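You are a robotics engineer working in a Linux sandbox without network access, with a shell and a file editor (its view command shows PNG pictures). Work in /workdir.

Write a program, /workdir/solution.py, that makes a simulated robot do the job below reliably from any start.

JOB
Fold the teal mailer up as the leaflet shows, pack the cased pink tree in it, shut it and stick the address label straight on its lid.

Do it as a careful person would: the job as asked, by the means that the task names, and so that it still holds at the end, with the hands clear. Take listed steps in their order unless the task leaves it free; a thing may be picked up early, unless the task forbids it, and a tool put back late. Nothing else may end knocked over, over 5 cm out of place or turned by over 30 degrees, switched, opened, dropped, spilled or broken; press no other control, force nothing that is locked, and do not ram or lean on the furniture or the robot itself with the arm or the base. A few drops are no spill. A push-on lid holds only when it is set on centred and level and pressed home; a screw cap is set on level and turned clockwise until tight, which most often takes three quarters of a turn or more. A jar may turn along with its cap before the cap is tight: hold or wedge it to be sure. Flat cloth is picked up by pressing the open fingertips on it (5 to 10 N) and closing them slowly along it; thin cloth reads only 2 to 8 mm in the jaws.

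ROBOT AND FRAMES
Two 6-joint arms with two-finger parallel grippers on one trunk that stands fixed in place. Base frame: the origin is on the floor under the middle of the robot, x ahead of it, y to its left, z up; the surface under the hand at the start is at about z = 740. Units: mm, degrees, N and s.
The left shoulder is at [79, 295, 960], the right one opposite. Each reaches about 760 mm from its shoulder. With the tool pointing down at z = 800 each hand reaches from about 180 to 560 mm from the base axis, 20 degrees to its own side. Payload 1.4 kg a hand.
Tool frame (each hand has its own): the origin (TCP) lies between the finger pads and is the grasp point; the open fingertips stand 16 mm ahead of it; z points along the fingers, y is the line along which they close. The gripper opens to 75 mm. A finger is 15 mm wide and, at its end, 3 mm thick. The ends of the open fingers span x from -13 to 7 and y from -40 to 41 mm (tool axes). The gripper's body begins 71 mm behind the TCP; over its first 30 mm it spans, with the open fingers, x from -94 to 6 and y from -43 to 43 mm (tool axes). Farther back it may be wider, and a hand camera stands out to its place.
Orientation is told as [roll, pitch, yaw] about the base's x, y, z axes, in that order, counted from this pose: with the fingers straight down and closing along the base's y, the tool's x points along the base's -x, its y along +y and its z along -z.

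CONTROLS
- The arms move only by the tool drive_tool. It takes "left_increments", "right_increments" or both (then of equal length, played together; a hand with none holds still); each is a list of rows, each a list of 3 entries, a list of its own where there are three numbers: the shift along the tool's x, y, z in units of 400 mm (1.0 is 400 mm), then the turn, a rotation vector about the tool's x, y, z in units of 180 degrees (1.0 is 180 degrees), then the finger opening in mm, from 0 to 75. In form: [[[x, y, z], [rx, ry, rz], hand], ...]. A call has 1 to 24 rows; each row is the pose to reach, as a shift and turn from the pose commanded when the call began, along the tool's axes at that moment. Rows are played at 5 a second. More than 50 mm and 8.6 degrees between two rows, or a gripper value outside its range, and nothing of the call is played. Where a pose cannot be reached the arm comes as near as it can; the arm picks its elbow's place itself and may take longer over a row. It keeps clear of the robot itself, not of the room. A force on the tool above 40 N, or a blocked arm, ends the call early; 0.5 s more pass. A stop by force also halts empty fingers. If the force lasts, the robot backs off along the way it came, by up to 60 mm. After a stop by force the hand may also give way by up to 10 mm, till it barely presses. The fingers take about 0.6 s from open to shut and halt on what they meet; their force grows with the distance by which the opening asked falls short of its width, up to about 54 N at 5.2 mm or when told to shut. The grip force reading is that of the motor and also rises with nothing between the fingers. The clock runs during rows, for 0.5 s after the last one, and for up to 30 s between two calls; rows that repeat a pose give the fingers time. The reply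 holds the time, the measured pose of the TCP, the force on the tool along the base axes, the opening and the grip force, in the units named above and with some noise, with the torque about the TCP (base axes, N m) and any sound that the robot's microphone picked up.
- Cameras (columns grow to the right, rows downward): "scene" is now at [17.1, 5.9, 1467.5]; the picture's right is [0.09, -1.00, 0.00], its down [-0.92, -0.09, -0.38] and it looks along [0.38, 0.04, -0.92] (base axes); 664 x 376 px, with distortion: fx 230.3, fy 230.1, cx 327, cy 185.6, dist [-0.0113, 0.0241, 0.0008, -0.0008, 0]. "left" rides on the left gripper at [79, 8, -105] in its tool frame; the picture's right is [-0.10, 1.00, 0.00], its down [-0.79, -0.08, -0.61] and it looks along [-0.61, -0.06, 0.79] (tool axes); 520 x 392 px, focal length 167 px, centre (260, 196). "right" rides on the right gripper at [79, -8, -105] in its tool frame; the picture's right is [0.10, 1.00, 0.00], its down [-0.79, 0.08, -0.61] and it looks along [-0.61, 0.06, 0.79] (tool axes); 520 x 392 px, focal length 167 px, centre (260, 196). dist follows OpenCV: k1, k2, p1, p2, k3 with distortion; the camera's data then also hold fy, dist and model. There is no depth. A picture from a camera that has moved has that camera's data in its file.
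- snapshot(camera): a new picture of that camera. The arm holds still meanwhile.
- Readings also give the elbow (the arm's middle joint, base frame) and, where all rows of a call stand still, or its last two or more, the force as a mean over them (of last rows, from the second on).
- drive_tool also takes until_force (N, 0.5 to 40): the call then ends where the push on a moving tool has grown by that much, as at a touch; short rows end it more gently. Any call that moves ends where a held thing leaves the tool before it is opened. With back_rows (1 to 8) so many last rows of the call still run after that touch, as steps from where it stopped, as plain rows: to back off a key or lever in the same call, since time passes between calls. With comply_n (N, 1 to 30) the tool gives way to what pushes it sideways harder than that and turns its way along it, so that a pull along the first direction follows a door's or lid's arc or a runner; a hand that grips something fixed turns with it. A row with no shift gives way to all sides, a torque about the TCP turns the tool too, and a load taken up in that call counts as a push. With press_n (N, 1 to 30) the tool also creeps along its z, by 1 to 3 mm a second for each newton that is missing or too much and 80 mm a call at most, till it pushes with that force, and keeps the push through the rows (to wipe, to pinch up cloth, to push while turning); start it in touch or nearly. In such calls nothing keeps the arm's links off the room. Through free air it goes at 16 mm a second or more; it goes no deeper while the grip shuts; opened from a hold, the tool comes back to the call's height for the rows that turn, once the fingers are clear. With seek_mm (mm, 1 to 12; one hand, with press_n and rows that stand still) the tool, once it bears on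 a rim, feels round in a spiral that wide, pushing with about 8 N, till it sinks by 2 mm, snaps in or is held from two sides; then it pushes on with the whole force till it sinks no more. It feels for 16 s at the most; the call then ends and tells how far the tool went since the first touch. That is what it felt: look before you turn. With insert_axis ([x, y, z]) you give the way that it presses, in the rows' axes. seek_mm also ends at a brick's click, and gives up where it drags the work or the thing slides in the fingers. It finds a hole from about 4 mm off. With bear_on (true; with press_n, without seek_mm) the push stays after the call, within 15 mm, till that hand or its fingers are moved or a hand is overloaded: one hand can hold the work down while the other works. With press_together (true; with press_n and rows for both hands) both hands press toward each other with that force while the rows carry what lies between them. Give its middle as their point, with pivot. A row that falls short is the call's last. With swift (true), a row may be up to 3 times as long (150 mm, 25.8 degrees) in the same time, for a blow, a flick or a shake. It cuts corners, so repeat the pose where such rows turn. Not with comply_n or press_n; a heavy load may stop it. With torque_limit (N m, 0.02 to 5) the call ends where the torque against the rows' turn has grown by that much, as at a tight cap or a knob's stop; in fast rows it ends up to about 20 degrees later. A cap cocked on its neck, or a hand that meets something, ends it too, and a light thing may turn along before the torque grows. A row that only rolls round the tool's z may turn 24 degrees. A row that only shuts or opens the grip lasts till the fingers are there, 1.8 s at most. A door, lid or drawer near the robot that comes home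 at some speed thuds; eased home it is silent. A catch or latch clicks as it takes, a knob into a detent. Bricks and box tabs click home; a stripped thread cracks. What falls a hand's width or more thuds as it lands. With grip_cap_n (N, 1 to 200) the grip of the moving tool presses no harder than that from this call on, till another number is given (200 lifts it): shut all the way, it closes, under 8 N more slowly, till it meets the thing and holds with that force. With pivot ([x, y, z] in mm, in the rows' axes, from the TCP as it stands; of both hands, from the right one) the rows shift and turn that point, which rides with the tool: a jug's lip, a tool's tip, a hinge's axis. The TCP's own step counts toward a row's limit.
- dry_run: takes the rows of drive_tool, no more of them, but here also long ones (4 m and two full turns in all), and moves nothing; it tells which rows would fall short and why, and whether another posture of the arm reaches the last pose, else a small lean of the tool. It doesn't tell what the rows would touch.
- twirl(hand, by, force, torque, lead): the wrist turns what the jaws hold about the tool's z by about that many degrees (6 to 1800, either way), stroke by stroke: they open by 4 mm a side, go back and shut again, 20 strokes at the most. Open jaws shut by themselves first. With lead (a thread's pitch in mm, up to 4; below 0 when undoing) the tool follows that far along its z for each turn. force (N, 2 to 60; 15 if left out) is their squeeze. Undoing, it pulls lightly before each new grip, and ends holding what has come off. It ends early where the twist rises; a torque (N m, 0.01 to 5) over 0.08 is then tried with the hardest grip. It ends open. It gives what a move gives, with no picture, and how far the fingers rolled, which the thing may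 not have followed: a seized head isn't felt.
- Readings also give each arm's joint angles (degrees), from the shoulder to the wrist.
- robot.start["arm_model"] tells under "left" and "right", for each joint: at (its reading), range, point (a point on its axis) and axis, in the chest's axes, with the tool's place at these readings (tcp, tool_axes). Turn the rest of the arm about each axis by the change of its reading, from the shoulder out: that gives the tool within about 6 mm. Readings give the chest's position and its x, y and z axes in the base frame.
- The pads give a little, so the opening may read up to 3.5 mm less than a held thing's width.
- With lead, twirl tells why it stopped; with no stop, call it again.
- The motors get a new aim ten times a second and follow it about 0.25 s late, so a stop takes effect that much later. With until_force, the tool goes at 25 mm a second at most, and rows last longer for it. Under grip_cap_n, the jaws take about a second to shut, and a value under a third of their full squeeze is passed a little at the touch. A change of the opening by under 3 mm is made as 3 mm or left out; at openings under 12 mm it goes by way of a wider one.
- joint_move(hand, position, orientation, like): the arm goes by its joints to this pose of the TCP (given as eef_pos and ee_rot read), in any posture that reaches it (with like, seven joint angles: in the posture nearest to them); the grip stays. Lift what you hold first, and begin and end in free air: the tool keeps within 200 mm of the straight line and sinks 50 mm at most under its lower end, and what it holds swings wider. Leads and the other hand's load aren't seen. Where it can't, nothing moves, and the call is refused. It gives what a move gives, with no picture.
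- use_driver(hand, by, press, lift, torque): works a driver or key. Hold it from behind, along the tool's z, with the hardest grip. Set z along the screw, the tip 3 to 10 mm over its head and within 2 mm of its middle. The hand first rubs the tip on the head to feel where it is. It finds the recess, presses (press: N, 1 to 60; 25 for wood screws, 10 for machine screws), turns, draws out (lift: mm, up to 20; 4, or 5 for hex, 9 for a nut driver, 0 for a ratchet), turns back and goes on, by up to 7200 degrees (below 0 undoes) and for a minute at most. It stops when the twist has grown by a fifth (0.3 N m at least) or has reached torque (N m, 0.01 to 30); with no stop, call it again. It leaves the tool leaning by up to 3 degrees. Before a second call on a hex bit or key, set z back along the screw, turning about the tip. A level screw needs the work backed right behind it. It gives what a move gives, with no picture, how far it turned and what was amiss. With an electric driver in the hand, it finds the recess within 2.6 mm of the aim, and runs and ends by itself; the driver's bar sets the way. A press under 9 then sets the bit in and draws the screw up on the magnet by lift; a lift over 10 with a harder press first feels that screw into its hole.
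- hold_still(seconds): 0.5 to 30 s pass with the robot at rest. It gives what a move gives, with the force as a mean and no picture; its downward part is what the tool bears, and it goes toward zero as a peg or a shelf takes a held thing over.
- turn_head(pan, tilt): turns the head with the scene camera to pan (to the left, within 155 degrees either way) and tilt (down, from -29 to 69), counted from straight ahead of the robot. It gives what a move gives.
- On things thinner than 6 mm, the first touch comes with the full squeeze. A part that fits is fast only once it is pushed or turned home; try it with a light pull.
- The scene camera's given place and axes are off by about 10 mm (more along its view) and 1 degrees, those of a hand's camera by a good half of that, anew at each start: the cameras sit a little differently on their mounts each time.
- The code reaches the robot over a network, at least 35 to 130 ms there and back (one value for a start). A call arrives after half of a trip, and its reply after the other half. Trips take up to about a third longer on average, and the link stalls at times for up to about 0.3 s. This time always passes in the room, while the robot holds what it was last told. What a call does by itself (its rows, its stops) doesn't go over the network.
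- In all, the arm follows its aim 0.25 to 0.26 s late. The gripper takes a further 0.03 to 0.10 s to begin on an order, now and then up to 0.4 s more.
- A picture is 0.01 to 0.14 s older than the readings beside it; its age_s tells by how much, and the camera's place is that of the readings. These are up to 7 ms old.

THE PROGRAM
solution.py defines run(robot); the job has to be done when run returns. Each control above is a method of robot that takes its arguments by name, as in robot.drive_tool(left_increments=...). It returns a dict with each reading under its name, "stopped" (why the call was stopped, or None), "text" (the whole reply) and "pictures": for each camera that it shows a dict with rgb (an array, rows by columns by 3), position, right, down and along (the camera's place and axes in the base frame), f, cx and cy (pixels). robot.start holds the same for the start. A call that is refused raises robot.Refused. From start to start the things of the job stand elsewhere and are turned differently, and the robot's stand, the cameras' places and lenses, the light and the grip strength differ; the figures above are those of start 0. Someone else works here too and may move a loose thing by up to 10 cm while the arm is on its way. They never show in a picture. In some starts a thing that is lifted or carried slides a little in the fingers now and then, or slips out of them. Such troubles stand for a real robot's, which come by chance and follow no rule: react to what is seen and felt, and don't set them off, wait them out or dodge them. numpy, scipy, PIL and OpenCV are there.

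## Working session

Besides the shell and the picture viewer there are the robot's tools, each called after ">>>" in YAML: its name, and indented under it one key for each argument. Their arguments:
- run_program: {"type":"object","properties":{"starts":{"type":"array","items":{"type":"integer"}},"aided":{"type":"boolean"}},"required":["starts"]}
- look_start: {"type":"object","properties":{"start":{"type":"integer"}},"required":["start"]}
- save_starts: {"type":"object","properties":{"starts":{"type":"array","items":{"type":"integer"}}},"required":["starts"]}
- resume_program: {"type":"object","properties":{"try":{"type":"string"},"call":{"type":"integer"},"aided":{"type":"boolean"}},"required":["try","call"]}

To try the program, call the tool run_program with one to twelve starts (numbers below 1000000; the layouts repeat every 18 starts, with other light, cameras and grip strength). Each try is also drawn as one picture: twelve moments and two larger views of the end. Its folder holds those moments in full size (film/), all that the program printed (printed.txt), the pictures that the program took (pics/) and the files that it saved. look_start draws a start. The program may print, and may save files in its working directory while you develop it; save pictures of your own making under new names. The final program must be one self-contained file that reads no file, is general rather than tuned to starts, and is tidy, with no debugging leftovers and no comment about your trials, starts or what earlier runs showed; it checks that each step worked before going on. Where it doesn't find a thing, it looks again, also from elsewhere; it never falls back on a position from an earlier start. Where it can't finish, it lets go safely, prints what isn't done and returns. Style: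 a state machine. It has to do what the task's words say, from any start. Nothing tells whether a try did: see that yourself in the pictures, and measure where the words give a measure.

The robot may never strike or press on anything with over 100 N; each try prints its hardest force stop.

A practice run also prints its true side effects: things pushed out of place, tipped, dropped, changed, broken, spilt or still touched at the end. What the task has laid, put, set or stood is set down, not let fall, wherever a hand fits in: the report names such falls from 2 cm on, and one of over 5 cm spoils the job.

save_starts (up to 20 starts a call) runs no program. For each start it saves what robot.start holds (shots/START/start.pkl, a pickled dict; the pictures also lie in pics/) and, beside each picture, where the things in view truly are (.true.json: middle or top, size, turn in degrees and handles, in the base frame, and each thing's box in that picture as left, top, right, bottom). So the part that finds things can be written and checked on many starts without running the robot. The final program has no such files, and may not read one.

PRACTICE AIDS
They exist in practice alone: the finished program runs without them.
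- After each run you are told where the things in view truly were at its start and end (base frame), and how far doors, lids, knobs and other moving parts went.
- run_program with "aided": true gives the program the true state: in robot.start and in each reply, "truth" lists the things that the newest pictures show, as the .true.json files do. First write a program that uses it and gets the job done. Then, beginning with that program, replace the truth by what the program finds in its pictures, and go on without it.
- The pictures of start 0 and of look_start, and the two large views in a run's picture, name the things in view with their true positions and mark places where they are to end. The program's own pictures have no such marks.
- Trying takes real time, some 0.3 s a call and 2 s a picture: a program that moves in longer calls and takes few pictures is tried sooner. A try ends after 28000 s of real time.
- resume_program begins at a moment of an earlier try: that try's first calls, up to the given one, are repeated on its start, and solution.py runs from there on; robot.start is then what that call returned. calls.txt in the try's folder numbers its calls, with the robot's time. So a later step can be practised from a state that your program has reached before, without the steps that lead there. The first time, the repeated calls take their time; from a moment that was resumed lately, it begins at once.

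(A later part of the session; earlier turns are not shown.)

```bash
cd /workdir; cat src/dd_room.py src/e_body.py
```

```text
from contextlib import contextmanager
from functools import cached_property
from scipy import ndimage
from d_belief import *

# ---------------------------------------------------------------------------
# The other things on the table
# ---------------------------------------------------------------------------

CASE = np.array([100.0, 52.0, 41.0])
LABEL, LABEL_HEIGHT = np.array([86.0, 56.0]), 75.0


def grid(*axes):
    return vec(*[g.ravel() for g in np.meshgrid(*axes, indexing='ij')])


def outline(half_x, half_y, z, count=8):
    t = np.linspace(-0.9, 0.9, count)
    return np.vstack([grid(t * half_x, (-half_y, half_y), [z]), grid((-half_x, half_x), t * half_y, [z])])


class Tints:
    """Maps of how much each pixel of a picture has of a quality."""

    def __init__(self, view):
        self.view = view
        self.red, self.green, self.blue = np.moveaxis(view.rgb / np.maximum(view.light, 25)[..., None], 2, 0)

    @cached_property
    def pink(self):
        return np.clip(np.minimum(4 * (self.red - self.green), 8 * (self.blue - self.green) + 0.8), 0, 1)

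    @cached_property
    def brown(self):
        return np.clip(np.minimum(3 * (self.red - self.blue) - 0.3, 8 * (self.green - self.blue)), 0, 1)

    @cached_property
    def teal(self):
        return np.clip(4 * (np.minimum(self.green, self.blue) - self.red) - 0.4, 0, 1)

    @cached_property
    def gaudy(self):
        """Coloured, but neither teal nor green."""
        return np.clip(5 * (np.maximum(self.red, self.blue - 0.2) - np.minimum(self.green, self.blue)) - 0.8, 0, 1)

    @cached_property
    def bright(self):
        """The logarithm of the brightness; teal does not count as dark."""
        return np.log(self.view.light + 1.5 * np.maximum(self.view.teal - 8, 0) + 10)

    @cached_property
    def line(self):
        """Darker than both its sides."""
        around = cv2.morphologyEx(self.view.light, cv2.MORPH_CLOSE, np.ones((7, 7), np.uint8))
        return np.clip(2 * (1 - self.view.light / np.maximum(around, 20)), 0, 1)


class Pattern:
    """How a thing looks: parts of (tint, weight, points in its frame), and the score that makes it sure."""

    def __init__(self, enough, *parts):
        self.enough, self.parts = enough, parts

    def score(self, tints, camera, poses):
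        total = 0
        for tint, weight, points in self.parts:
            pixels = tints.view.project(camera, carry(poses, points))
            values = ndimage.map_coordinates(getattr(tints, tint), pixels.T[::-1], order=1, mode='nearest')
            total = total + weight * values.mean(0) - (~tints.view.shows(pixels, 0)).mean(-1) * 0.3
        return total

    def find(self, tints, camera, spots, step=(8, 8, 10)):
        """The best pose on the table near any of the spots (x, y, yaw), or None."""
        if not len(spots):
            return None
        scores = np.concatenate([self.score(tints, camera, on_table(*part.T))
                                 for part in np.array_split(spots, 1 + len(spots) // 5000)])
        best = spots[np.argsort(scores)[-12:]]
        around = grid(*3 * [(0, -1, 1)]) * step
        for scale in np.repeat((0.5, 0.25, 0.12, 0.05), 3):
            tries = best[:, None] + scale * around
            scores = self.score(tints, camera, on_table(*tries.reshape(-1, 3).T)).reshape(len(best), -1)
            best = tries[np.arange(len(best)), scores.argmax(1)]
        return on_table(*best[scores.max(1).argmax()]) if scores.max() > self.enough else None


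def label_edges(reach):
    return [('bright', 0.5, outline(*(LABEL / 2 - reach), LABEL_HEIGHT)),
            ('bright', -0.5, outline(*(LABEL / 2 + reach), LABEL_HEIGHT))]


TREE = Pattern(1.0, ('pink', 0.8, grid((14, 24, 34), (-10, 0, 10), [24])),
               ('brown', 0.8, grid((-37, -31), (-10, 0, 10), [22])), ('line', 1.2, outline(48.5, 24.5, 3, 12)),
               ('gaudy', -1.5, outline(62, 40, 20)), ('gaudy', -0.7, grid((-15, -5), (-14, 14), [22])))
FEEDER = Pattern(0.6, *label_edges(4), ('bright', 0.5, grid((-30, 0, 30), (-15, 15), [LABEL_HEIGHT])),
                 ('bright', -0.25, grid((58, 88), (-45, 0, 45), [LABEL_HEIGHT])),
                 ('bright', -0.25, grid((0, 30), (-45, 45), [LABEL_HEIGHT])),
                 ('teal', -1, outline(55, 40, LABEL_HEIGHT)))
LABEL_ON_FEEDER = Pattern(0.4, *label_edges(1.2), *label_edges(3))
TREE_IN_MAILER = Pattern(0.5, *TREE.parts[:2])
LABEL_ON_LID = Pattern(0.8, ('teal', -1, outline(*(LABEL / 2 - 3), WALL)), ('teal', 1, outline(*(LABEL / 2 + 3), WALL)))
LEAFLET = Pattern(0.6, ('bright', 1, grid([5], np.linspace(-200, 200, 21), [3])),
                  ('bright', -1, grid([-6], np.linspace(-200, 200, 21), [0])),
                  ('teal', 0.4, grid((30, 40), (90, 105, 120), [45])),
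                  ('teal', 0.4, grid((25, 45), (-65, -85, -140), [45])),
                  ('teal', -2, grid((-5, 5), np.linspace(-200, 200, 21), [3])),
                  ('teal', -1, grid((30, 40), (-190, -20, 20, 190), [45])))


def block(pose, low, high):
    """The planes that bound a box."""
    return np.c_[np.vstack([np.eye(3), -np.eye(3)]), np.r_[-np.array(high), low]] @ inv(pose)


def find_tree(view, camera):
    tints, cells = Tints(view), grid(np.arange(150, 800, 7.0), np.arange(-450, 560, 7.0), [TABLE + 24])
    pixels = view.project(camera, cells)
    seen = view.shows(pixels) & (apply(inv(camera), cells)[:, 2] > 20)
    crowns = cells[seen & (sample(cv2.blur(tints.pink, (5, 5)), pixels[None])[0] > 0.3), None]
    yaws = np.arange(0, 360, 10)
    return TREE.find(tints, camera, vec(crowns[..., 0] - 24 * cosd(yaws), crowns[..., 1] - 24 * sind(yaws),
                                        yaws).reshape(-1, 3))


def find_feeder(view, camera):
    return FEEDER.find(Tints(view), camera, grid(np.arange(220, 760, 10.0), np.arange(-520, 520, 10.0),
                                                 np.arange(-60, 61, 15)))


def find_leaflet(view, camera):
    return LEAFLET.find(Tints(view), camera, grid(np.arange(520, 860, 6.0), np.arange(-240, 241, 20.0),
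                                                  np.arange(-30, 31, 2)), (6, 20, 2))


FINDERS = {'tree': find_tree, 'feeder': find_feeder, 'leaflet': find_leaflet}


class Room:
    """What stands on the table, from a picture of the scene. Things that were not found are None."""

    CELL = 4.0
    AXES = np.arange(0, 900, CELL), np.arange(-800, 800, CELL)

    def __init__(self, view, camera):
        tints = Tints(view)
        self.tree, self.feeder, self.leaflet = (find(view, camera) for find in FINDERS.values())
        xs, ys = self.AXES
        cells = grid(xs, ys, [TABLE]).reshape(len(xs), len(ys), 3)
        brown, teal, gaudy = (top_view(view, camera, image, cells)[0] for image in (tints.brown, tints.teal, tints.gaudy))
        middle = (abs(cells[..., 1]) < 300) & (teal < 0.3)
        floor = ((brown > 0.3) & middle).sum(1) > 0.6 * middle.sum(1)
        self.edge = max([185.0, *xs[floor & (xs < 450)]])
        clutter = (gaudy > 0.3) & (cells[..., 0] > self.edge + 8) & (cells[..., 0] < 760)
        if self.tree is not None:
            clutter &= (abs(apply(inv(self.tree), cells)[..., :2]) > CASE[:2] / 2 + 22).any(-1)
        low = ndimage.binary_opening(ndimage.binary_closing(clutter, np.ones((2, 2))), np.ones((5, 5)))
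        tall = ndimage.binary_opening(clutter & (brown > 0.3), np.ones((16, 12)))
        self.clutter = [(self.CELL * ndimage.distance_transform_edt(~mask) - 4, TABLE + height)
                        for mask, height in ((low, 68), (tall, 220)) if mask.any()]

    @contextmanager
    def without(self, name):
        """A thing that a hand goes for is no obstacle meanwhile."""
        pose = getattr(self, name)
        setattr(self, name, None)
        try:
            yield pose
        finally:
            setattr(self, name, pose)

    def obstacles(self, points):
        """Distance of points from the things on the table."""
        bodies = []
        if self.feeder is not None:
            bodies += [block(self.feeder, (-22, -60, 0), (102, 60, 77)), block(self.feeder, (-45, -30, 68), (0, 30, 77))]
        if self.leaflet is not None:
            bodies.append(block(self.leaflet @ spin(0, 33, 0), (-3, -230, -99), (300, 230, 420)))
        if self.tree is not None:
            bodies.append(block(self.tree, (-52, -28, 0), (52, 28, 42)))
        result = np.full(points.shape[:-1], 999.0)
        for planes in bodies:
            result = np.minimum(result, beyond(planes, points))
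        i, j = ((points[..., k] - axis[0]).clip(0, np.ptp(axis)) / self.CELL + 0.5 for k, axis in enumerate(self.AXES))
        for field, top in self.clutter:
            beside = field[i.astype(int), j.astype(int)].clip(0)
            result = np.minimum(result, np.sqrt(beside ** 2 + (points[..., 2] - top).clip(0) ** 2))
        return result
from contextlib import suppress
from scipy.sparse import csgraph, csr_array
from scipy.spatial.distance import cdist
from dd_room import *

# ---------------------------------------------------------------------------
# Moving the arms to true poses, and looking
# ---------------------------------------------------------------------------

RAISED = np.array([-20, -5, 90, 75, 90, 0.0])   # joint angles of an arm that is high over the table


class Trouble(Exception):
    """A step has not gone as it should."""


class Slip(Trouble):
    """What a hand held has left it."""


class Stroke:
    """Poses for a tool to pass, with its opening and the force that its point `at` exerts at each."""

    def __init__(self, poses, gap=None, force=(0, 0, 0), at=None):
        self.poses, self.at = np.reshape(poses, (-1, 4, 4)), at
        self.gaps = None if gap is None else np.broadcast_to(gap, len(self.poses))
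        self.forces = np.broadcast_to(force, (len(self.poses), 3))


class Arm:
    def __init__(self, hand, start):
        self.hand, self.gap, self.held = hand, 75.0, np.zeros((0, 4))
        self.read(start)
        self.adopt()
        self.given_mount = inv(self.measured) @ View(start['pictures'][hand]).given
        self.mount = self.given_mount

    def read(self, reply):
        R = Rotation.from_euler('xyz', reply[f'{self.hand}_ee_rot'], degrees=True)
        self.measured = shift(reply[f'{self.hand}_eef_pos']) @ spin(R.as_rotvec(degrees=True)) @ DOWN
        self.q = inverse(self.hand, self.measured)
        self.opening = reply[f'{self.hand}_finger_gap']

    def adopt(self):
        """Take the measured pose as the commanded one."""
        self.command, self.goal = self.measured, self.q
        self.force, self.contact, self.lead = np.zeros(3), TIP, np.zeros(6)

    @property
    def load(self):
        """Torques of the motors beyond the arm's weight."""
        return STIFFNESS * np.radians(inverse(self.hand, self.command) - self.q)

    def lead_rows(self, goals):
        """How far each joint's command has to be ahead of it, against friction."""
        leads = []
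        for step in np.diff(np.vstack([self.goal, goals]), axis=0):
            moving = abs(step) > 0.02
            self.lead = np.where(moving, np.clip(self.lead + 2 * step, -FRICTION, FRICTION), self.lead)
            leads.append(self.lead)
        return np.array(leads)


def loaded(hand, q, contact, force):
    """The joint commands with which a point of the tool exerts a force while the arm stands at q."""
    torques = (levers(hand, q, apply(forward(hand, q), contact)) @ force[..., None])[..., 0]
    return q + torques * (FLEX + np.degrees(1 / STIFFNESS))


def ball_distance(points, centres, radii):
    flat = points.reshape(-1, 3)
    parts = np.array_split(flat, 1 + len(flat) * len(radii) // 10 ** 6)
    return np.concatenate([(cdist(part, centres) - radii).min(1) for part in parts]).reshape(points.shape[:-1])


def row_count(A, B, pace, turn):
    return int(np.ceil(max(norm(B[:3, 3] - A[:3, 3]) / pace, norm(rotvec(inv(A) @ B)) / turn, 1e-6)))


class Body:
    """The robot together with what is believed about it and the mailer."""

    def __init__(self, robot):
        self.robot, self.belief, self.room = robot, Belief(), None
        self.arms = {hand: Arm(hand, robot.start) for hand in SIDE}
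        self.random, self.clicks = np.random.default_rng(0), 0

    def call(self, control, **arguments):
        try:
            reply = getattr(self.robot, control)(**arguments)
        except self.robot.Refused as refusal:
            raise Trouble(f'{control} was refused: {refusal}')
        if 'time_s' in reply:
            for arm in self.arms.values():
                arm.read(reply)
        self.clicks += sum(line.count('click') for line in reply['text'].splitlines() if line.startswith('heard'))
        return reply

    def tool(self, hand):
        arm = self.arms[hand]
        return self.belief.tool(hand, arm.q, arm.load)

    def aim(self, hand):
        return self.belief.tool(hand, self.arms[hand].goal)

    def balls_at(self, hand, q, gap, load=0):
        """Balls that cover an arm and what it holds."""
        (centres, radii), held = self.belief.balls(hand, q, gap, load), self.arms[hand].held
        return np.concatenate([centres, carry(self.belief.tool(hand, q, load), held[:, :3])], -2), np.r_[radii, held[:, 3]]

    def balls(self, hand):
        arm = self.arms[hand]
        return self.balls_at(hand, arm.q, max(arm.opening, 0), arm.load)

    def wait(self, seconds):
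        for part in np.diff(np.linspace(0, seconds, int(np.ceil(seconds / 30)) + 1)):
            self.call('hold_still', seconds=float(part))

    def play(self, tracks, rest=0, **options):
        """Play rows of (joint goals, openings, forces) for one hand or both; returns the replies' text."""
        commands, gaps = {}, {}
        for hand, (goals, openings, forces) in tracks.items():
            arm = self.arms[hand]
            q = loaded(hand, goals, arm.contact, forces) + arm.lead_rows(goals)
            commands[hand] = np.concatenate([[arm.command], forward(hand, np.clip(q, Q_MIN + 1, Q_MAX - 1))])
            gaps[hand] = np.clip(openings, 0, 75)
            arm.goal, arm.gap, arm.force = goals[-1], gaps[hand][-1], forces[-1]
        rows = []
        for i in range(len(goals)):
            count = max(row_count(C[i], C[i + 1], 48, 8.4) for C in commands.values())
            rows += [{hand: (blend(C[i], C[i + 1], (k + 1) / count), gaps[hand][i]) for hand, C in commands.items()}
                     for k in range(count)]
        rows += rest * rows[-1:]
        text = ''
        for first in range(0, len(rows), 24):
            chunk = rows[first:first + 24]
            for hand in tracks:
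                steps = inv(self.arms[hand].command) @ np.array([row[hand][0] for row in chunk])
                options[f'{hand}_increments'] = [
                    [(step[:3, 3] / 400).tolist(), (rotvec(step) / 180).tolist(), float(row[hand][1])]
                    for step, row in zip(steps, chunk)]
            reply = self.call('drive_tool', **options)
            text += reply['text']
            if reply['stopped'] or 'out of reach' in reply['text']:
                for hand in tracks:
                    self.arms[hand].adopt()
                reason = reply['stopped'] or 'out of reach'
                raise (Slip if 'left the tool' in reason else Trouble)(f'a move ended early: {reason}')
            for hand in tracks:
                self.arms[hand].command = chunk[-1][hand][0]
        return text

    def move(self, strokes, pace=20, turn=5, rest=0, **options):
        """Move the tools along straight lines through the poses of their strokes."""
        keys = {}
        for hand, stroke in strokes.items():
            arm = self.arms[hand]
            arm.contact = arm.contact if stroke.at is None else stroke.at
            gaps = np.full(len(stroke.poses), arm.gap) if stroke.gaps is None else stroke.gaps
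            keys[hand] = (np.concatenate([[self.aim(hand)], stroke.poses]), np.r_[arm.gap, gaps],
                          np.vstack([arm.force, stroke.forces]))
        parts = {hand: [] for hand in keys}
        for i in range(len(stroke.poses)):
            count = max(max(row_count(poses[i], poses[i + 1], pace, turn), int(norm(forces[i + 1] - forces[i]) / 5))
                        for poses, _, forces in keys.values())
            t = np.arange(1, count + 1) / count
            for hand, (poses, gaps, forces) in keys.items():
                goals = self.belief.joints(hand, blend(poses[i], poses[i + 1], t))
                if joint_margin(goals).min() < -6:
                    raise Trouble(f'the {hand} hand cannot follow its path')
                parts[hand].append((goals, gaps[i] + t * (gaps[i + 1] - gaps[i]),
                                    forces[i] + t[:, None] * (forces[i + 1] - forces[i])))
        return self.play({hand: [np.concatenate(p) for p in zip(*parts[hand])] for hand in parts}, rest, **options)

    def go(self, hand, poses, gap=None, force=(0, 0, 0), at=None, sliding=False, **options):
        """Move one tool. Where card is meant to be sliding in the fingers, a stop for that is passed over."""
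        stroke = Stroke(poses, gap, force, at)
        for _ in range(4 * sliding):
            with suppress(Slip):
                return self.move({hand: stroke}, **options)
            stroke = Stroke(stroke.poses[-1], None if gap is None else stroke.gaps[-1], stroke.forces[-1])
        return self.move({hand: stroke}, **options)

    def grip(self, hand, gap, rest=3, **options):
        arm = self.arms[hand]
        return self.play({hand: (arm.goal[None], np.array([gap]), arm.force[None])}, rest, **options)

    def settle(self, hand, pose=None, within=0.8):
        """In free air, trim the command until the fingertips are where they should be."""
        arm = self.arms[hand]
        if pose is not None:
            self.go(hand, pose, rest=1)
        for _ in range(4):
            if norm(apply(arm.measured, TIP) - apply(forward(hand, arm.goal), TIP)) < within:
                return
            miss = arm.goal - arm.q
            arm.lead = np.clip(arm.lead + miss + 0.5 * FRICTION * np.sign(miss) * (abs(miss) > 0.08), -1.2, 1.2)
            self.grip(hand, arm.gap, rest=1)

    def distances(self, centres, others):
        """Distances of points from the things on the table, the table, the plate and the other arm's balls."""
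        table = centres[..., 2] - TABLE
        things = self.room.obstacles(centres) if self.room else table
        return things, table, beyond(PLATE, centres), ball_distance(centres, *others) - 10

    def clearance(self, hand, q, gap):
        """Distances of an arm at the readings q from the mailer, and those other distances."""
        centres, radii = self.balls_at(hand, q, gap)
        card = card_distance(self.belief.box @ folded(self.belief.folds), centres).min(0)
        return (np.stack([card, *self.distances(centres, self.balls(OTHER[hand]))], -2) - radii).min(-1)

    def free_way(self, hand, start, end, gap):
        """Joint angles that lead through free air from one posture to another, by a road map whose roads are
        checked as they are needed. Near its ends the way may be about as tight as they are."""
        ends = np.array([start, end])
        tight, tools = np.minimum(self.clearance(hand, ends, gap), 25), self.belief.tool(hand, ends)
        marks = np.array([TIP, WRIST_CENTRE])

        def lack(q):
            if not len(q):
                return np.zeros(0)
            away = norm(carry(self.belief.tool(hand, q), marks)[:, None] - carry(tools, marks)).mean(-1)
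            needed = np.minimum((tight + away[..., None] / 8).min(1) - 3, 22)
            return np.maximum((needed - self.clearance(hand, q, gap)).max(1), -joint_margin(q))

        def road(a, b):
            return np.linspace(a, b, int(abs(b - a).max() / 1.5) + 2)[1:]

        if lack(road(start, end)).max() <= 0:
            return road(start, end)
        height, lean = grid((15, 40, 90, 150), (0, 0.5, 1)).T[..., None]
        above = shift(0, 0, (1 - lean) * height) @ tools @ shift(0, 0, -lean * height)
        share = np.array([0.15, 0.3, 0.6, 1])[:, None, None]
        nodes = np.vstack([ends, *self.belief.joints(hand, above), *(ends + share * (RAISED - ends)),
                           *(ends + share * (RAISED - ends) * (0, 1, 1, 1, 0, 0))])
        for allowed in (0, 0, 0, 3, 6, 12):
            nodes = nodes[(lack(nodes) <= allowed) | (np.arange(len(nodes)) < 2)]
            nodes = nodes[np.r_[:min(len(nodes), 40), max(len(nodes) - 40, 40):len(nodes)]]
            lengths, checked = cdist(*2 * [nodes * (1, 1, 1, 0.6, 0.6, 0.4)]) ** 1.2 + 8, set()
            first, second = np.triu_indices(len(nodes), 1)
            for t in (0.5, 0.25, 0.75):
                free = lack(nodes[first] + t * (nodes[second] - nodes[first])) <= allowed
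                lengths[first[~free], second[~free]] = lengths[second[~free], first[~free]] = 0
                first, second = first[free], second[free]
            for _ in range(100):
                before, chain = csgraph.dijkstra(lengths, indices=1, return_predecessors=True)[1], [0]
                while chain[-1] not in (1, -9999):
                    chain.append(before[chain[-1]])
                if chain[-1] != 1:
                    break
                for a, b in zip(chain, chain[1:]):
                    if (a, b) not in checked and lack(road(nodes[a], nodes[b])).max() > allowed:
                        lengths[a, b] = lengths[b, a] = 0
                        break
                    checked.add((a, b))
                else:
                    return np.vstack([road(nodes[a], nodes[b]) for a, b in zip(chain, chain[1:])])
            seeds = ends[self.random.integers(2, size=80)]
            seeds += self.random.random((80, 1)) ** 2 * (nodes[self.random.integers(len(nodes), size=80)] - seeds)
            steps = self.random.normal((0, -0.4, -0.4, 0, 0, 0), 1, seeds.shape) * self.random.uniform(2, 15, (80, 1))
            nodes = np.vstack([nodes, seeds + steps])
        raise Trouble(f'no free way for the {hand} hand')

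    def travel(self, hand, pose, gap=None):
        """Take a hand through free air to a pose, slowly where it passes near things."""
        arm = self.arms[hand]
        gap = arm.gap if gap is None else gap
        start, end = arm.goal, self.belief.joints(hand, pose)
        if joint_margin(end) < 0:
            raise Trouble(f'the {hand} hand cannot reach its place')
        if gap < arm.gap - 3:
            self.grip(hand, gap, rest=2)
        q = self.free_way(hand, start, end, arm.opening if len(arm.held) else arm.gap)
        tools = forward(hand, np.vstack([start, q]))
        haste = np.clip(self.clearance(hand, q, arm.gap)[:, :2].min(1) / 45, 0.3, 1)
        effort = np.cumsum(np.maximum(norm(np.diff(tools[:, :3, 3], axis=0)) / 36,
                                      norm(rotvec(inv(tools[:-1]) @ tools[1:])) / 8) / haste)
        marks = np.linspace(0, effort[-1], int(effort[-1]) + 2)[1:]
        q = vec(*[np.interp(marks, np.r_[0, effort], column) for column in np.vstack([start, q]).T])
        self.play({hand: (q, np.full(len(q), arm.gap), np.zeros((len(q), 3)))}, rest=1)
        if gap != arm.gap:
            self.grip(hand, gap, rest=2)

    def snapshot(self, camera):
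        return View(self.call('snapshot', camera=camera)['pictures'][camera])

    def camera(self, name, view, x=None):
        """The true pose of the camera that took a picture just now."""
        if name == 'scene':
            return self.belief.scene(view.given, x)
        arm = self.arms[name]
        return self.belief.tool(name, inverse(name, view.given @ inv(arm.given_mount)), arm.load, x) @ arm.mount

    def both_arms(self):
        return tuple(np.concatenate(part) for part in zip(*map(self.balls, SIDE)))

    def fit(self, name, view):
        riding = np.concatenate([np.full(len(self.balls(hand)[1]), hand == name) for hand in SIDE])
        noise = np.repeat((0.3, 0.03) if name == 'scene' else (0.7, 0.15), 3)
        return self.belief.fit(view, lambda x: self.camera(name, view, x), self.both_arms(), riding, noise)

    def look(self, name, view=None, guesses=()):
        """Learn from a picture if the mailer fits it. Each guess (crease angles by name) is tried too;
        a poor fit is tried again with more doubt and from other first guesses."""
        view, belief = view or self.snapshot(name), self.belief
        belief.doubt()
        prior, spread, best = belief.x, belief.P, None
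        loose = np.r_[belief.BOX, belief.FOLDS]
        for attempt in range(-len(guesses) - 1, 7):
            if attempt >= 0 and best.share > 0.8:
                break
            belief.x, belief.P = prior.copy(), spread.copy()
            if attempt >= 0:
                belief.doubt(3 + 2 * min(attempt, 4))
            if attempt >= 2:
                belief.x[loose] += self.random.multivariate_normal(0 * loose, belief.P[np.ix_(loose, loose)] / 2)
            if attempt < -1:
                for crease, angle in guesses[attempt + 1].items():
                    belief.expect_fold(crease, angle, 8)
            for _ in range(3):
                fit = self.fit(name, view)
                fit.start, step = (belief.x, belief.P), fit.gain @ fit.change
                if abs(step).max() < 3:
                    break
                belief.x = belief.x + step
            fit.merit = fit.share * fit.agrees.sum() / (1.1 if attempt >= 0 else 1.04 if attempt < -1 else 1)
            if best is None or fit.merit > best.merit:
                best = fit
        best.good = best.share > 0.55 and best.agrees.sum() > 30
        belief.x, belief.P = best.start if best.good else (prior, spread)
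        if best.good:
            belief.accept(best)
        return best
```

```bash
cd /workdir; cat src/f_plan.py src/g_paths.py
```

```text
from copy import copy
from e_body import *

# ---------------------------------------------------------------------------
# Choosing how a hand is turned. Paths are written for the mailer's left side, in its
# frame; for the right side they are mirrored.
# ---------------------------------------------------------------------------

MIRROR = {'left': np.eye(4), 'right': np.diag([1.0, -1.0, 1.0, 1.0])}
SAME_SIDE = {'left': np.arange(len(PANELS)),
             'right': np.array([INDEX[' '.join(OTHER.get(word, word) for word in p.name.split())] for p in PANELS])}
FINGER_DEPTH = np.tile(16 - FINGER_BALLS[:, 2], 2)
ROOM_NEEDED = np.r_[np.interp(FINGER_DEPTH, (3, 11, 22, 68), (-3, -1.5, 0, 4)), np.full(len(BODY_BALLS), 6),
                    np.full(sum(map(len, ARM_BALLS)), 12)]
LID_PANELS = [panel for panel, rides in zip(PANELS, RIDES_ON) if rides[INDEX['lid']]]
TIP_CORNERS = np.array([(x, y, 16.0) for x in (-8, 6) for y in (-1.7, 1.7)])
TURNS = np.array([posed((0, 0, 0), yaw, pitch, roll, at=np.zeros(3))
                  for yaw in range(-180, 180, 15) for pitch in range(-60, 61, 10) for roll in range(-60, 61, 10)
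                  if np.hypot(pitch, roll) < 66])


def mirrored(side, poses):
    return MIRROR[side] @ poses @ MIRROR[side]


def pressing(newtons):
    return np.array([0.0, 0.0, -newtons])


def creased(folds, **angles):
    folds = folds.copy()
    for name, angle in angles.items():
        folds[INDEX[name.replace('_', ' ')]] = angle
    return folds


def frame_of(name, folds):
    return folded(folds)[INDEX[name]]


def poking(point, direction, turns=TURNS):
    """Poses of a shut hand, turned every way, whose foremost corner touches a point."""
    corners = carry(turns, TIP_CORNERS)
    depth = corners @ direction
    weight = np.exp(depth - depth.max(-1, keepdims=True))
    middle = (corners * weight[..., None]).sum(-2) / weight.sum(-1, keepdims=True)
    return shift(point - middle - (depth.max(-1) - middle @ direction)[..., None] * direction) @ turns


def crowding(spare):
    return np.exp(-np.maximum(spare, -30) / 3)


class Path:
    """Stages of a move, each with the poses that the tool could take (its ways), its opening and the crease
    angles. After the first, the fingers may touch the panels named; at its last stage the hand also keeps clear of the card
    in the passing states.
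    A snug path may come that much nearer to the card. A free path may change from one way to another.
    A hand that holds the mailer takes the share `lever` of the other's push."""

    def __init__(self, stages, touching=(), free=False, bias=0.0, contact=TIP, press=0, passing=(), snug=0, lever=1):
        poses, gaps, folds = zip(*stages)
        self.poses = np.array(np.broadcast_arrays(*poses)).reshape(len(stages), -1, 4, 4)
        self.gaps, self.folds = np.array(gaps, float), np.array(folds)
        self.touching, self.free, self.contact = touching, free, contact
        self.press, self.presses = np.max(press), np.broadcast_to(press, len(stages))
        self.passing, self.lever, self.renew = passing, lever, None
        self.crease = np.ptp(self.folds, axis=0).argmax()
        self.slack, self.cost = np.full((2, *self.poses.shape[:2]), -99.0)
        needed = (RADII + ROOM_NEEDED)[:HAND_BALLS]
        for i, (poses, gap, folds) in enumerate(zip(self.poses, self.gaps, self.folds)):
            centres = hand_balls(poses, gap)
            ways = np.flatnonzero((centres[..., 2] - needed).min(1) > -3)
            centres = centres[ways]
            card = np.min([card_distance(folded(state), centres) for state in self.states(i)], 0) + snug
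            card[[INDEX[name] for name in touching if i], :, :FINGERS] = 99
            spare = np.minimum(card.min(0), centres[..., 2])
            self.slack[i, ways], self.cost[i, ways] = (spare - needed).min(1), crowding(spare - needed).sum(1)
        self.cost += bias
        if not free:
            self.slack[:] = self.slack.min(0)

    def part(self, stages):
        part = copy(self)
        for name in ('poses', 'gaps', 'folds', 'presses', 'slack', 'cost'):
            setattr(part, name, getattr(self, name)[stages].copy())
        return part

    def states(self, i):
        return [self.folds[i], *(self.passing if i == len(self.folds) - 1 else ())]

    def surroundings(self, body, hand, i, poses):
        """Joint angles, their margins, the arm's balls and their spare room, for a stage's poses in the room."""
        q, gap = body.belief.joints(hand, poses), self.gaps[i]
        margin = joint_margin(q) - 4
        reached = margin > -3
        centres = body.belief.balls(hand, q[reached], gap)[0]
        spare = np.minimum(body.room.obstacles(centres) - np.maximum(ROOM_NEEDED, 5),
                           beyond(PLATE, centres) - ROOM_NEEDED) - RADII
        if self.presses[i]:
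            command = loaded(hand, q[reached], TIP, pressing(self.presses[i]))
            margin[reached] = np.minimum(margin[reached], joint_margin(command) - 3)
            spare = np.minimum(spare, beyond(PLATE, arm_balls(hand, command, gap)[0]) - RADII - 6)
        return q, margin, reached, centres, spare

    def leeway(self, body, hand, side, boxes):
        """Roughly, how much room (up to 12) the joints and the surroundings leave for each of many poses of the mailer."""
        def room(i, which, ways):
            poses = boxes[which] @ mirrored(side, self.poses[i, ways])
            _, margin, reached, centres, spare = self.surroundings(body, hand, i, poses)
            wrist = carry(inv(boxes)[which[reached]], centres[:, -3:])
            card = card_distance(folded(self.folds[i][SAME_SIDE[side]]), wrist, LID_PANELS).min(0)
            spare[:, -3:] = np.minimum(spare[:, -3:], card - (RADII + ROOM_NEEDED)[-3:])
            margin[reached] = np.minimum(margin[reached], spare.min(-1, initial=99) / 2)
            return margin

        stages = np.unique(np.rint(np.r_[np.linspace(0, len(self.poses) - 1, 5), 1, self.presses.argmax(),
                                         self.folds.sum(1).argmax()]))
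        limit = np.full(len(boxes), 12.0)
        for group in stages.astype(int).reshape((-1, 1) if self.free else (1, -1))[::-1]:
            ways = np.flatnonzero(self.slack[group[0]] >= 0)
            ways, best = ways[::1 + len(ways) // 70], np.zeros(len(boxes))
            for batch in (ways[k::5] for k in range(5)):
                which, way = grid(np.flatnonzero(best < limit), batch).astype(int).T
                margin = limit[which]
                for i in group:
                    hopeful = margin > best[which]
                    which, way, margin = which[hopeful], way[hopeful], margin[hopeful]
                    if len(which):
                        margin = np.minimum(margin, room(i, which, way))
                np.maximum.at(best, which, margin)
            limit = best
        return limit


class Plan:
    """The best way along a path for a hand and a pose of the mailer; its slack is below 0 where it is too tight."""

    def __init__(self, body, hand, side, path, box, others):
        self.hand, self.side, self.path, self.belief, self.holder = hand, side, path, body.belief, None
        self.slack, self.cost, self.slacks = -99.0, 1e6, np.full(path.slack.shape[1], -99.0)
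        slack, cost = np.full(path.slack.shape, -99.0), np.full(path.slack.shape, 1e6)
        q = np.zeros(slack.shape + (6,))
        for i, box in enumerate(np.broadcast_to(box, (len(slack), 4, 4))):
            ways = np.flatnonzero((path.slack[i] > -3) & (path.free or slack[:i].min(0, initial=0) > -3))
            q[i, ways], margin, reached, centres, spare = path.surroundings(
                body, hand, i, box @ mirrored(side, path.poses[i, ways]))
            ways, margin = ways[reached], margin[reached]
            if not len(ways):
                return
            other = ball_distance(centres, *(others[i] if isinstance(others, list) else others))
            spare = np.minimum(spare, other - 10 - RADII - ROOM_NEEDED)
            for state in path.states(i):
                card = card_distance(box @ folded(state[SAME_SIDE[side]]), centres[:, HAND_BALLS:]).min(0)
                spare[:, HAND_BALLS:] = np.minimum(spare[:, HAND_BALLS:], card - (RADII + ROOM_NEEDED)[HAND_BALLS:])
            slack[i, ways] = np.minimum(np.minimum(spare.min(1), margin), path.slack[i, ways])
            cost[i, ways] = (path.cost[i, ways] + crowding(spare).sum(1) + crowding(spare.min(1) / 5)
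                             + crowding(margin) + 3 * crowding(margin / 2.7) + 30 * (slack[i, ways] < 0))
        self.ways = self.smoothest(cost) if path.free else np.full(len(cost), cost.sum(0).argmin())
        stages = np.arange(len(cost))
        self.local, self.q = mirrored(side, path.poses[stages, self.ways]), q[stages, self.ways]
        self.contact = apply(MIRROR[side], np.broadcast_to(path.contact, (cost.shape[1], 3))[self.ways[-1]])
        self.slack, self.cost, self.slacks = slack[stages, self.ways].min(), cost[stages, self.ways].mean(), slack.min(0)
        if norm(rotvec(inv(self.local[:-1]) @ self.local[1:])).max() > 45 and path.free:
            self.slack = -99.0

    def smoothest(self, cost):
        """The cheapest sequence of ways that turns little from stage to stage."""
        kept = np.argsort(cost, 1)[:, :500]
        turns = [self.path.poses[i, ways, :3, :3].reshape(-1, 9) for i, ways in enumerate(kept)]
        total, back = cost[0, kept[0]], []
        for i in range(1, len(cost)):
            angle = np.degrees(np.arccos(np.clip((turns[i] @ turns[i - 1].T - 1) / 2, -1, 1)))
            sums = total + (angle / 12) ** 2 + 1e3 * (angle > 27)
            back.append(sums.argmin(1))
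            total = sums.min(1) + cost[i, kept[i]]
        choice = [total.argmin()]
        for link in back[::-1]:
            choice.append(link[choice[-1]])
        return kept[np.arange(len(cost)), choice[::-1]]

    def refresh(self):
        """Keep the way, but follow the creases as they are now believed to stand."""
        if self.path.renew:
            path = self.path.renew(self.belief.folds[SAME_SIDE[self.side]])
            self.local = mirrored(self.side, path.poses[np.arange(len(self.ways)), self.ways])

    @property
    def poses(self):
        """The poses in the room, for the place where the mailer is now believed to be."""
        return self.belief.box @ self.local

    def balls(self):
        """The arm's balls at each stage."""
        return [self.belief.balls(self.hand, q, gap) for q, gap in zip(self.q, self.path.gaps)]
from f_plan import *

# ---------------------------------------------------------------------------
# The paths that fold the mailer
# ---------------------------------------------------------------------------

OVERBEND = 138.0   # card keeps about six tenths of a bend, so a wall bent this far stands nearly upright
PACKED = shift(0, 0, CARD) @ spin(0, 0, 90)   # the case in the mailer


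def rest_angle(bend):
    """Where a crease comes to rest after a bend."""
    return max(0.64 * (bend - 10), 0)


def renewable(maker):
    """The path can be made again for other crease angles."""
    def make(folds, *rest, **named):
        path = maker(folds, *rest, **named)
        path.renew = lambda folds: maker(folds, *rest, **named)
        return path
    return make


def finger_corner(side, gap):
    return HEEL + (0, side * 0.52 * gap, 0)


def choices(*options):
    return grid(*options).T


def pinch_path(folds, point, yaw, inner, width, run_up, crease, touching, pitch, stiff):
    """One finger presses `run_up` short of a point of a crease, the other takes the edge `width` beyond it.
    The hand rolls over and the edge rises with it, while the pressing finger slides into the crease; it must
    not get there first. `inner` is the side of the tool that the pressing finger is on. A stiff crease that
    is still flat wants the whole fingertip against the edge, so a small pitch."""
    def stage(roll, height, short, slack=0):
        gap = (width * cosd(rest) + short + slack - 3) / 1.04
        place = shift(np.add(point, (0, 0, height + 2.5 * sind(roll))))
        pose = place @ posed(apply(spin(0, 0, yaw), (0, inner * short, 0)), yaw, pitch,
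                             -inner * roll, finger_corner(inner, gap))
        return pose, gap, creased(folds, **{crease: max(roll, 0) + rest})

    rest = folds[INDEX[crease]]
    shorts = np.linspace(run_up - 1, 0, int((run_up - 1) / 3.2) + 1)
    start = np.linspace(-2.5, 19.5, 12)
    return Path([stage(-2.5, height, run_up, 7) for height in (40, 6, 0)]
                + [stage(roll, 0, shorts[i * len(shorts) // len(start)]) for i, roll in enumerate(start)]
                + [stage(roll, 0, 0, -4) for roll in np.linspace(21.5, 47, 4)],
                touching, bias=-pitch * (0.15 if stiff and rest < 4 else 0.01),
                contact=finger_corner(inner, width), press=16)


PITCHES = (-1, -5, -10, -17, -25, -35)


def front_pinch(folds):
    along, pitch = choices((-40, 30, 70), PITCHES)
    return pinch_path(folds, vec(-59, along, CARD), -90, 1, 57.6, 16, 'front',
                      ('bottom', 'front', 'left front ear', 'right front ear'), pitch, True)


def back_pinch(folds):
    """The outer finger stands in the notch between an ear and a wing."""
    return pinch_path(folds, (61.9, 105, CARD), -86, -1, 50.8, 14, 'back',
                      ('left outer', 'bottom', 'back', 'left back ear', 'left wing'), np.array(PITCHES), True)


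def side_pinch(folds):
    return pinch_path(folds, (-10, 153, CARD), 0, -1, 55.5, 8, 'left inner', ('left outer', 'left top', 'left inner'),
                      np.array(PITCHES), False)


@renewable
def front_roll(folds):
    """The hand takes the raised front wall and turns with it."""
    def stage(wall, depth, gap, lead=0, back_off=0):
        state = creased(folds, front=wall)
        hold = posed(vec(-59 - depth, along, CARD / 2), -90, pitch, 90 - lead) @ shift(0, 0, -back_off)
        return frame_of('front', state) @ hold, gap, state

    along, pitch = choices((-50, -25, 25, 50, 70), (5, -5, -15, -25, -35, -45))
    rest = folds[INDEX['front']]
    lead = np.clip(75 - rest, 0, 36)
    return Path([stage(rest, 44, 30, lead, 30), stage(rest, 44, 30, lead)]
                + [stage(a, 38, 3) for a in np.linspace(rest + lead, OVERBEND, 8)]
                + [stage(a, 38, 3) for a in np.linspace(OVERBEND, 86, 5)[1:]] + [stage(86, 38, 30, 0, 45)],
                ('front', 'left front ear', 'right front ear'), press=2)


@renewable
def back_roll(folds, last=OVERBEND):
    """The hand takes a wing and carries the lid round the back wall's crease, so that the lid stays straight."""
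    pitch, bend = choices(np.arange(-15, -80, -5), (0, 12, 25))

    def stage(angle, back_off, gap):
        state = creased(folds, back=angle)
        wing = nudge(vec(0, 0, 0, bend * np.clip((90 - angle) / 60, 0, 1), 0, 0), (0, 76.5, CARD / 2))
        hold = posed((186, 100, CARD / 2), -90, pitch, -90) @ shift(0, 0, -back_off)
        return frame_of('lid', state) @ wing @ hold, gap, state

    rest = folds[INDEX['back']]
    crease = apply(inv(stage(90, 0, 3)[0]), (59, 85, 59))
    return Path([stage(rest, 50, 36), stage(rest, 0, 36)]
                + [stage(a, 0, 3) for a in np.linspace(rest, last, 12)]
                + [stage(a, 0, 3) for a in np.linspace(last, 0.62 * last, 6)[1:]] + [stage(0.62 * last, 50, 36)],
                ('left wing', 'lid', 'tuck'), bias=bend / 10 + (OVERBEND - last) / 4, contact=crease)


def poke_path(folds, name, point, last, inset=0):
    """A fingertip pushes a panel round its crease, and may move in toward it by `inset`."""
    def stage(angle, away):
        state = creased(folds, **{name: angle})
        M = frame_of(name, state)
        return poking(apply(M, (point[0], point[1] - inset * min(angle / 60, 1), -away)), M[:3, 2]), 0, state

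    rest = folds[INDEX[name]]
    angles = np.linspace(rest, last, int((last - rest) / 19) + 2)
    return Path([stage(rest, 14)] + [stage(a, 0) for a in angles], free=True)


def ear_poke(folds, wall, last=138):
    """The push is low on the ear, where it hardly leans the wall."""
    return poke_path(folds, f'left {wall} ear', (75 if wall == 'back' else -75, 124), last)


def wall_poke(folds, wall, last=140, along=70):
    return poke_path(folds, wall, (104 if wall == 'back' else -104, along), last)


SIDE_PANELS = ('left outer', 'left top', 'left inner', 'left front ear', 'left back ear')


def top_roll(folds):
    """The side's narrow top bends only if it is clamped. One finger slides under the inner wall as far as the
    top's crease; the hand bends that crease over, and then raises the side."""
    along, pitch = choices((-45, -35, -25, -15), (-10, -16, -22, -28))

    def slide(y, z, gap):
        return posed(vec(along, y, z), 0, pitch, -58, finger_corner(1, gap)), gap, folds

    def clamp(outer, top, gap=3, back_off=0):
        state = creased(folds, left_outer=outer, left_top=top, left_inner=0)
        hold = posed(vec(along, 146.6 + back_off, CARD / 2), 0, pitch, -90, HEEL)
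        return frame_of('left top', state) @ hold, gap, state

    return Path([slide(228, 16, 34), slide(212, 5, 34), slide(185, 4, 30), slide(162, 3.5, 16), slide(147, 3.5, 9)]
                + [clamp(*angles) for angles in ((3, 29), (3, 50), (2, 72), (1, 95), (0, 115), (3, 93), (15, 76),
                                                 (30, 68), (45, 62), (58, 56), (32, 60))]
                + [clamp(32, 60, 24, 70)], SIDE_PANELS, snug=9)


@renewable
def side_close(folds):
    """The open hand straddles the side, leaning out, and its outer finger brings the outer wall upright.
    The inner finger then takes the inner wall round and down; leaning in, the hand seats the tabs."""
    along, pitch = choices((-5, -20, 10), (0, -10, -20, -30, -40))

    def stage(outer, lean=42, gap=75, depth=11, bend=None, clear=0):
        state = creased(folds, left_outer=outer, **({'left_top': 80, 'left_inner': bend} if bend else {}))
        slope = max(outer, 48)
        point = vec(along, 89.5 + 58 * cosd(outer) - depth * cosd(slope) + clear,
                    max(1.3 + 58 * sind(outer) - depth * sind(slope), 3))
        return posed(point, 0, pitch, -lean, finger_corner(1, gap)), gap, state

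    rest = folds[INDEX['left outer']]
    start = stage(rest, clear=9)
    return Path([(start[0] @ shift(0, 0, -75), *start[1:]), start] + [stage(a) for a in np.linspace(rest, 90, 5)]
                + [stage(90, *rest) for rest in ((42, 48), (20, 46, 12, 10), (0, 46, 14, 30), (0, 39, 27, 52),
                                                 (0, 29, 36, 70), (-8, 20, 38, 86, 4), (-8, 14, 38, 100, 4),
                                                 (8, 10, 34, 100), (0, 9, 26, 100), (-14, 9, 26, 100, 3),
                                                 (0, 24, -15, 100))],
                SIDE_PANELS, snug=4, contact=finger_corner(1, 48), press=15 * [0] + [16, 16, 0])


@renewable
def wing_hold(folds, passing):
    """The hand takes the lid across the crease of a flat wing, clear of the tuck flap's way."""
    along, flip, slant = choices((180, 192, 204), (1, -1), (30, 40, 50, 60, 70))
    take = frame_of('lid', folds) @ posed(vec(along, 64, CARD / 2), -90 * flip, -slant * flip, -90 * flip)
    return Path([(take @ shift(0, 0, -75), 34, folds), (take, 34, folds), (take, 3, folds)], ('lid', 'left wing'),
                bias=-along / 30, press=4, passing=passing, contact=PAD)


@renewable
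def tuck_hold(folds, passing):
    """The hand takes the tuck flap, which keeps the lid from leaning."""
    along, flip, pitch = choices((-35, -15, 10), (1, -1), np.arange(-48, 49, 12))
    clear, take = (frame_of('tuck', folds) @ posed(vec(x, along, CARD / 2), -90 * flip, pitch, -90 * flip)
                   for x in (305, 245))
    return Path([(clear, 30, folds), (take, 30, folds), (take, 3, folds)], ['tuck'],
                bias=along / 15 + abs(pitch) / 40, press=5, passing=passing, contact=PAD, lever=0.5)


def tuck_poke(folds, last=110):
    """The tuck flap is bent no more than needed: its spring against the front wall keeps the lid shut."""
    return poke_path(folds, 'tuck', (274, -20), last)


def wing_poke(folds, last=155):
    """A wing has to stand square by itself, or it catches on the side as the lid comes down."""
    return poke_path(folds, 'left wing', (180, 117), last, 5)


@renewable
def lid_close(folds):
    """One finger goes down behind the lid while the other draws the tuck flap in. Held so, the lid is turned
    until the flap is behind the front wall; the finger on the lid then presses it home."""
    along, flip, pitch = choices((-35, -10, 15), (1, -1), (-40, -28, -15, -3, 12))

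    def stage(depth, gap, clear, lean, lid, tuck):
        state = creased(folds, lid=lid, tuck=tuck)
        pose = posed(vec(231.5 - depth, along, -clear), -90 * flip, pitch, -flip * (90 + lean), HEEL)
        return frame_of('lid', state) @ pose @ shift(0, -0.52 * gap * flip, 0), gap, state

    def drawn(tuck, lid, clear=0, lean=20, reach=30):
        """The front fingertip is on the flap, `reach` from its crease."""
        across = CARD / 2 * (1 - cosd(tuck)) + reach * sind(tuck) + clear
        depth = across * sind(lean) / cosd(lean) - reach * cosd(tuck) - CARD / 2 * sind(tuck)
        return stage(depth, across / cosd(lean) / 1.04, clear, lean, lid, tuck)

    lid, tuck = folds[INDEX['lid']], folds[INDEX['tuck']]
    touch = drawn(tuck, lid, 4)
    return Path([(touch[0] @ shift(0, 0, -back), *touch[1:]) for back in (60, 10)]
                + [drawn(tuck + share * (110 - tuck), lid, clear) for share, clear in ((0.35, 4), (0.7, 3), (1, 0))]
                + [drawn(110, angle) for angle in np.linspace(lid, 69, 6)[1:]]
                + [stage(*rest) for rest in ((23, 44, 0, 42, 72, 100), (23, 62, 0, 70, 76, 99), (23, 64, 0, 84, 90, 90),
                                             (23, 64, 45, 84, 90, 90))],
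                ('lid', 'tuck'), bias=abs(pitch) / 40 + abs(along) / 30, contact=PAD, snug=2, press=10)


def hold_path(folds, points, touching, press=15, lean=52, count=1, passing=()):
    """The shut fingers come down on one of the points and stay there for `count` stages."""
    turns = TURNS[TURNS[:, 2, 2] < -cosd(lean)][::3]
    poses = np.concatenate([poking(np.array(point), np.array([0, 0, -1.0]), turns) for point in points])
    return Path([(shift(0, 0, 12) @ poses, 0, folds)] + count * [(poses, 0, folds)], touching, press=press,
                passing=passing)


@renewable
def handle_path(folds, count=2, press=0, passing=()):
    """The hand takes the raised front wall from above, and keeps it upright until `count` stages are over."""
    along, flip, pitch = choices((-50, -38, -26, 26, 38, 55), (1, -1), (-50, -42, -34, -24, -10, 5, 20, 35))
    upright = creased(folds, front=90)
    take, keep = (frame_of('front', state) @ posed(vec(-93, along, CARD / 2), -90 * flip, pitch, 90 * flip)
                  for state in (folds, upright))
    above = shift(52 * frame_of('front', folds)[:3, :3] @ (-1, 0, 0)) @ take
    return Path([(above, 26, folds), (take, 26, folds)] + (count - 1) * [(keep, 3, upright)],
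                ['front'] + [ear for ear in ('left front ear', 'right front ear') if folds[INDEX[ear]] < 20],
                bias=abs(pitch + 10) / 40, press=press, passing=passing, contact=PAD)


def moving(folds, passing):
    return RIDES_ON @ np.ptp(np.vstack([folds, passing]), axis=0) > 0


def front_hold(folds, passing):
    if folds[INDEX['front']] > 60 and not moving(folds, passing)[INDEX['front']]:
        return handle_path(folds, press=9, passing=passing)


def fingertip_hold(folds, passing):
    """A fingertip presses on a panel that lies flat; that does not keep the mailer from tipping."""
    points, moves = [(0, -50, CARD), (0, 50, CARD)], moving(folds, passing)
    for side, s in SIDE.items():
        if folds[INDEX[f'{side} outer']] < 8 and not moves[INDEX[f'{side} inner']]:
            points += [(-20, 115 * s, CARD), (20, 115 * s, CARD), (0, 135 * s, CARD)]
    touching = [p.name for p, m in zip(PANELS, moves) if not m and p.name.endswith(('bottom', 'outer', 'top'))]
    return hold_path(folds, points, touching, passing=passing)


def case_path(folds, origin, target):
    """The hand comes down on the tree's case, and sets it down elsewhere. Its pitch stays as it is;
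    a roll that it needs for reach goes, since the case settles between the pads."""
    flip, pitch, roll, turn = choices((0, 180), np.arange(-40, 41, 10), (0, -12, 12, -24, 24), (0, 180))
    take = origin @ posed((0, 0, 25), flip, pitch, roll, at=PAD)
    put = target @ posed((0, 0, 25), flip + turn, pitch, at=PAD)
    return Path([(take @ shift(0, 0, -70), 75, folds), (take, 75, folds), (put, 63, folds),
                 (shift(0, 0, 75) @ put, 63, folds)], bias=abs(pitch) / 20 + abs(roll) / 3)
```

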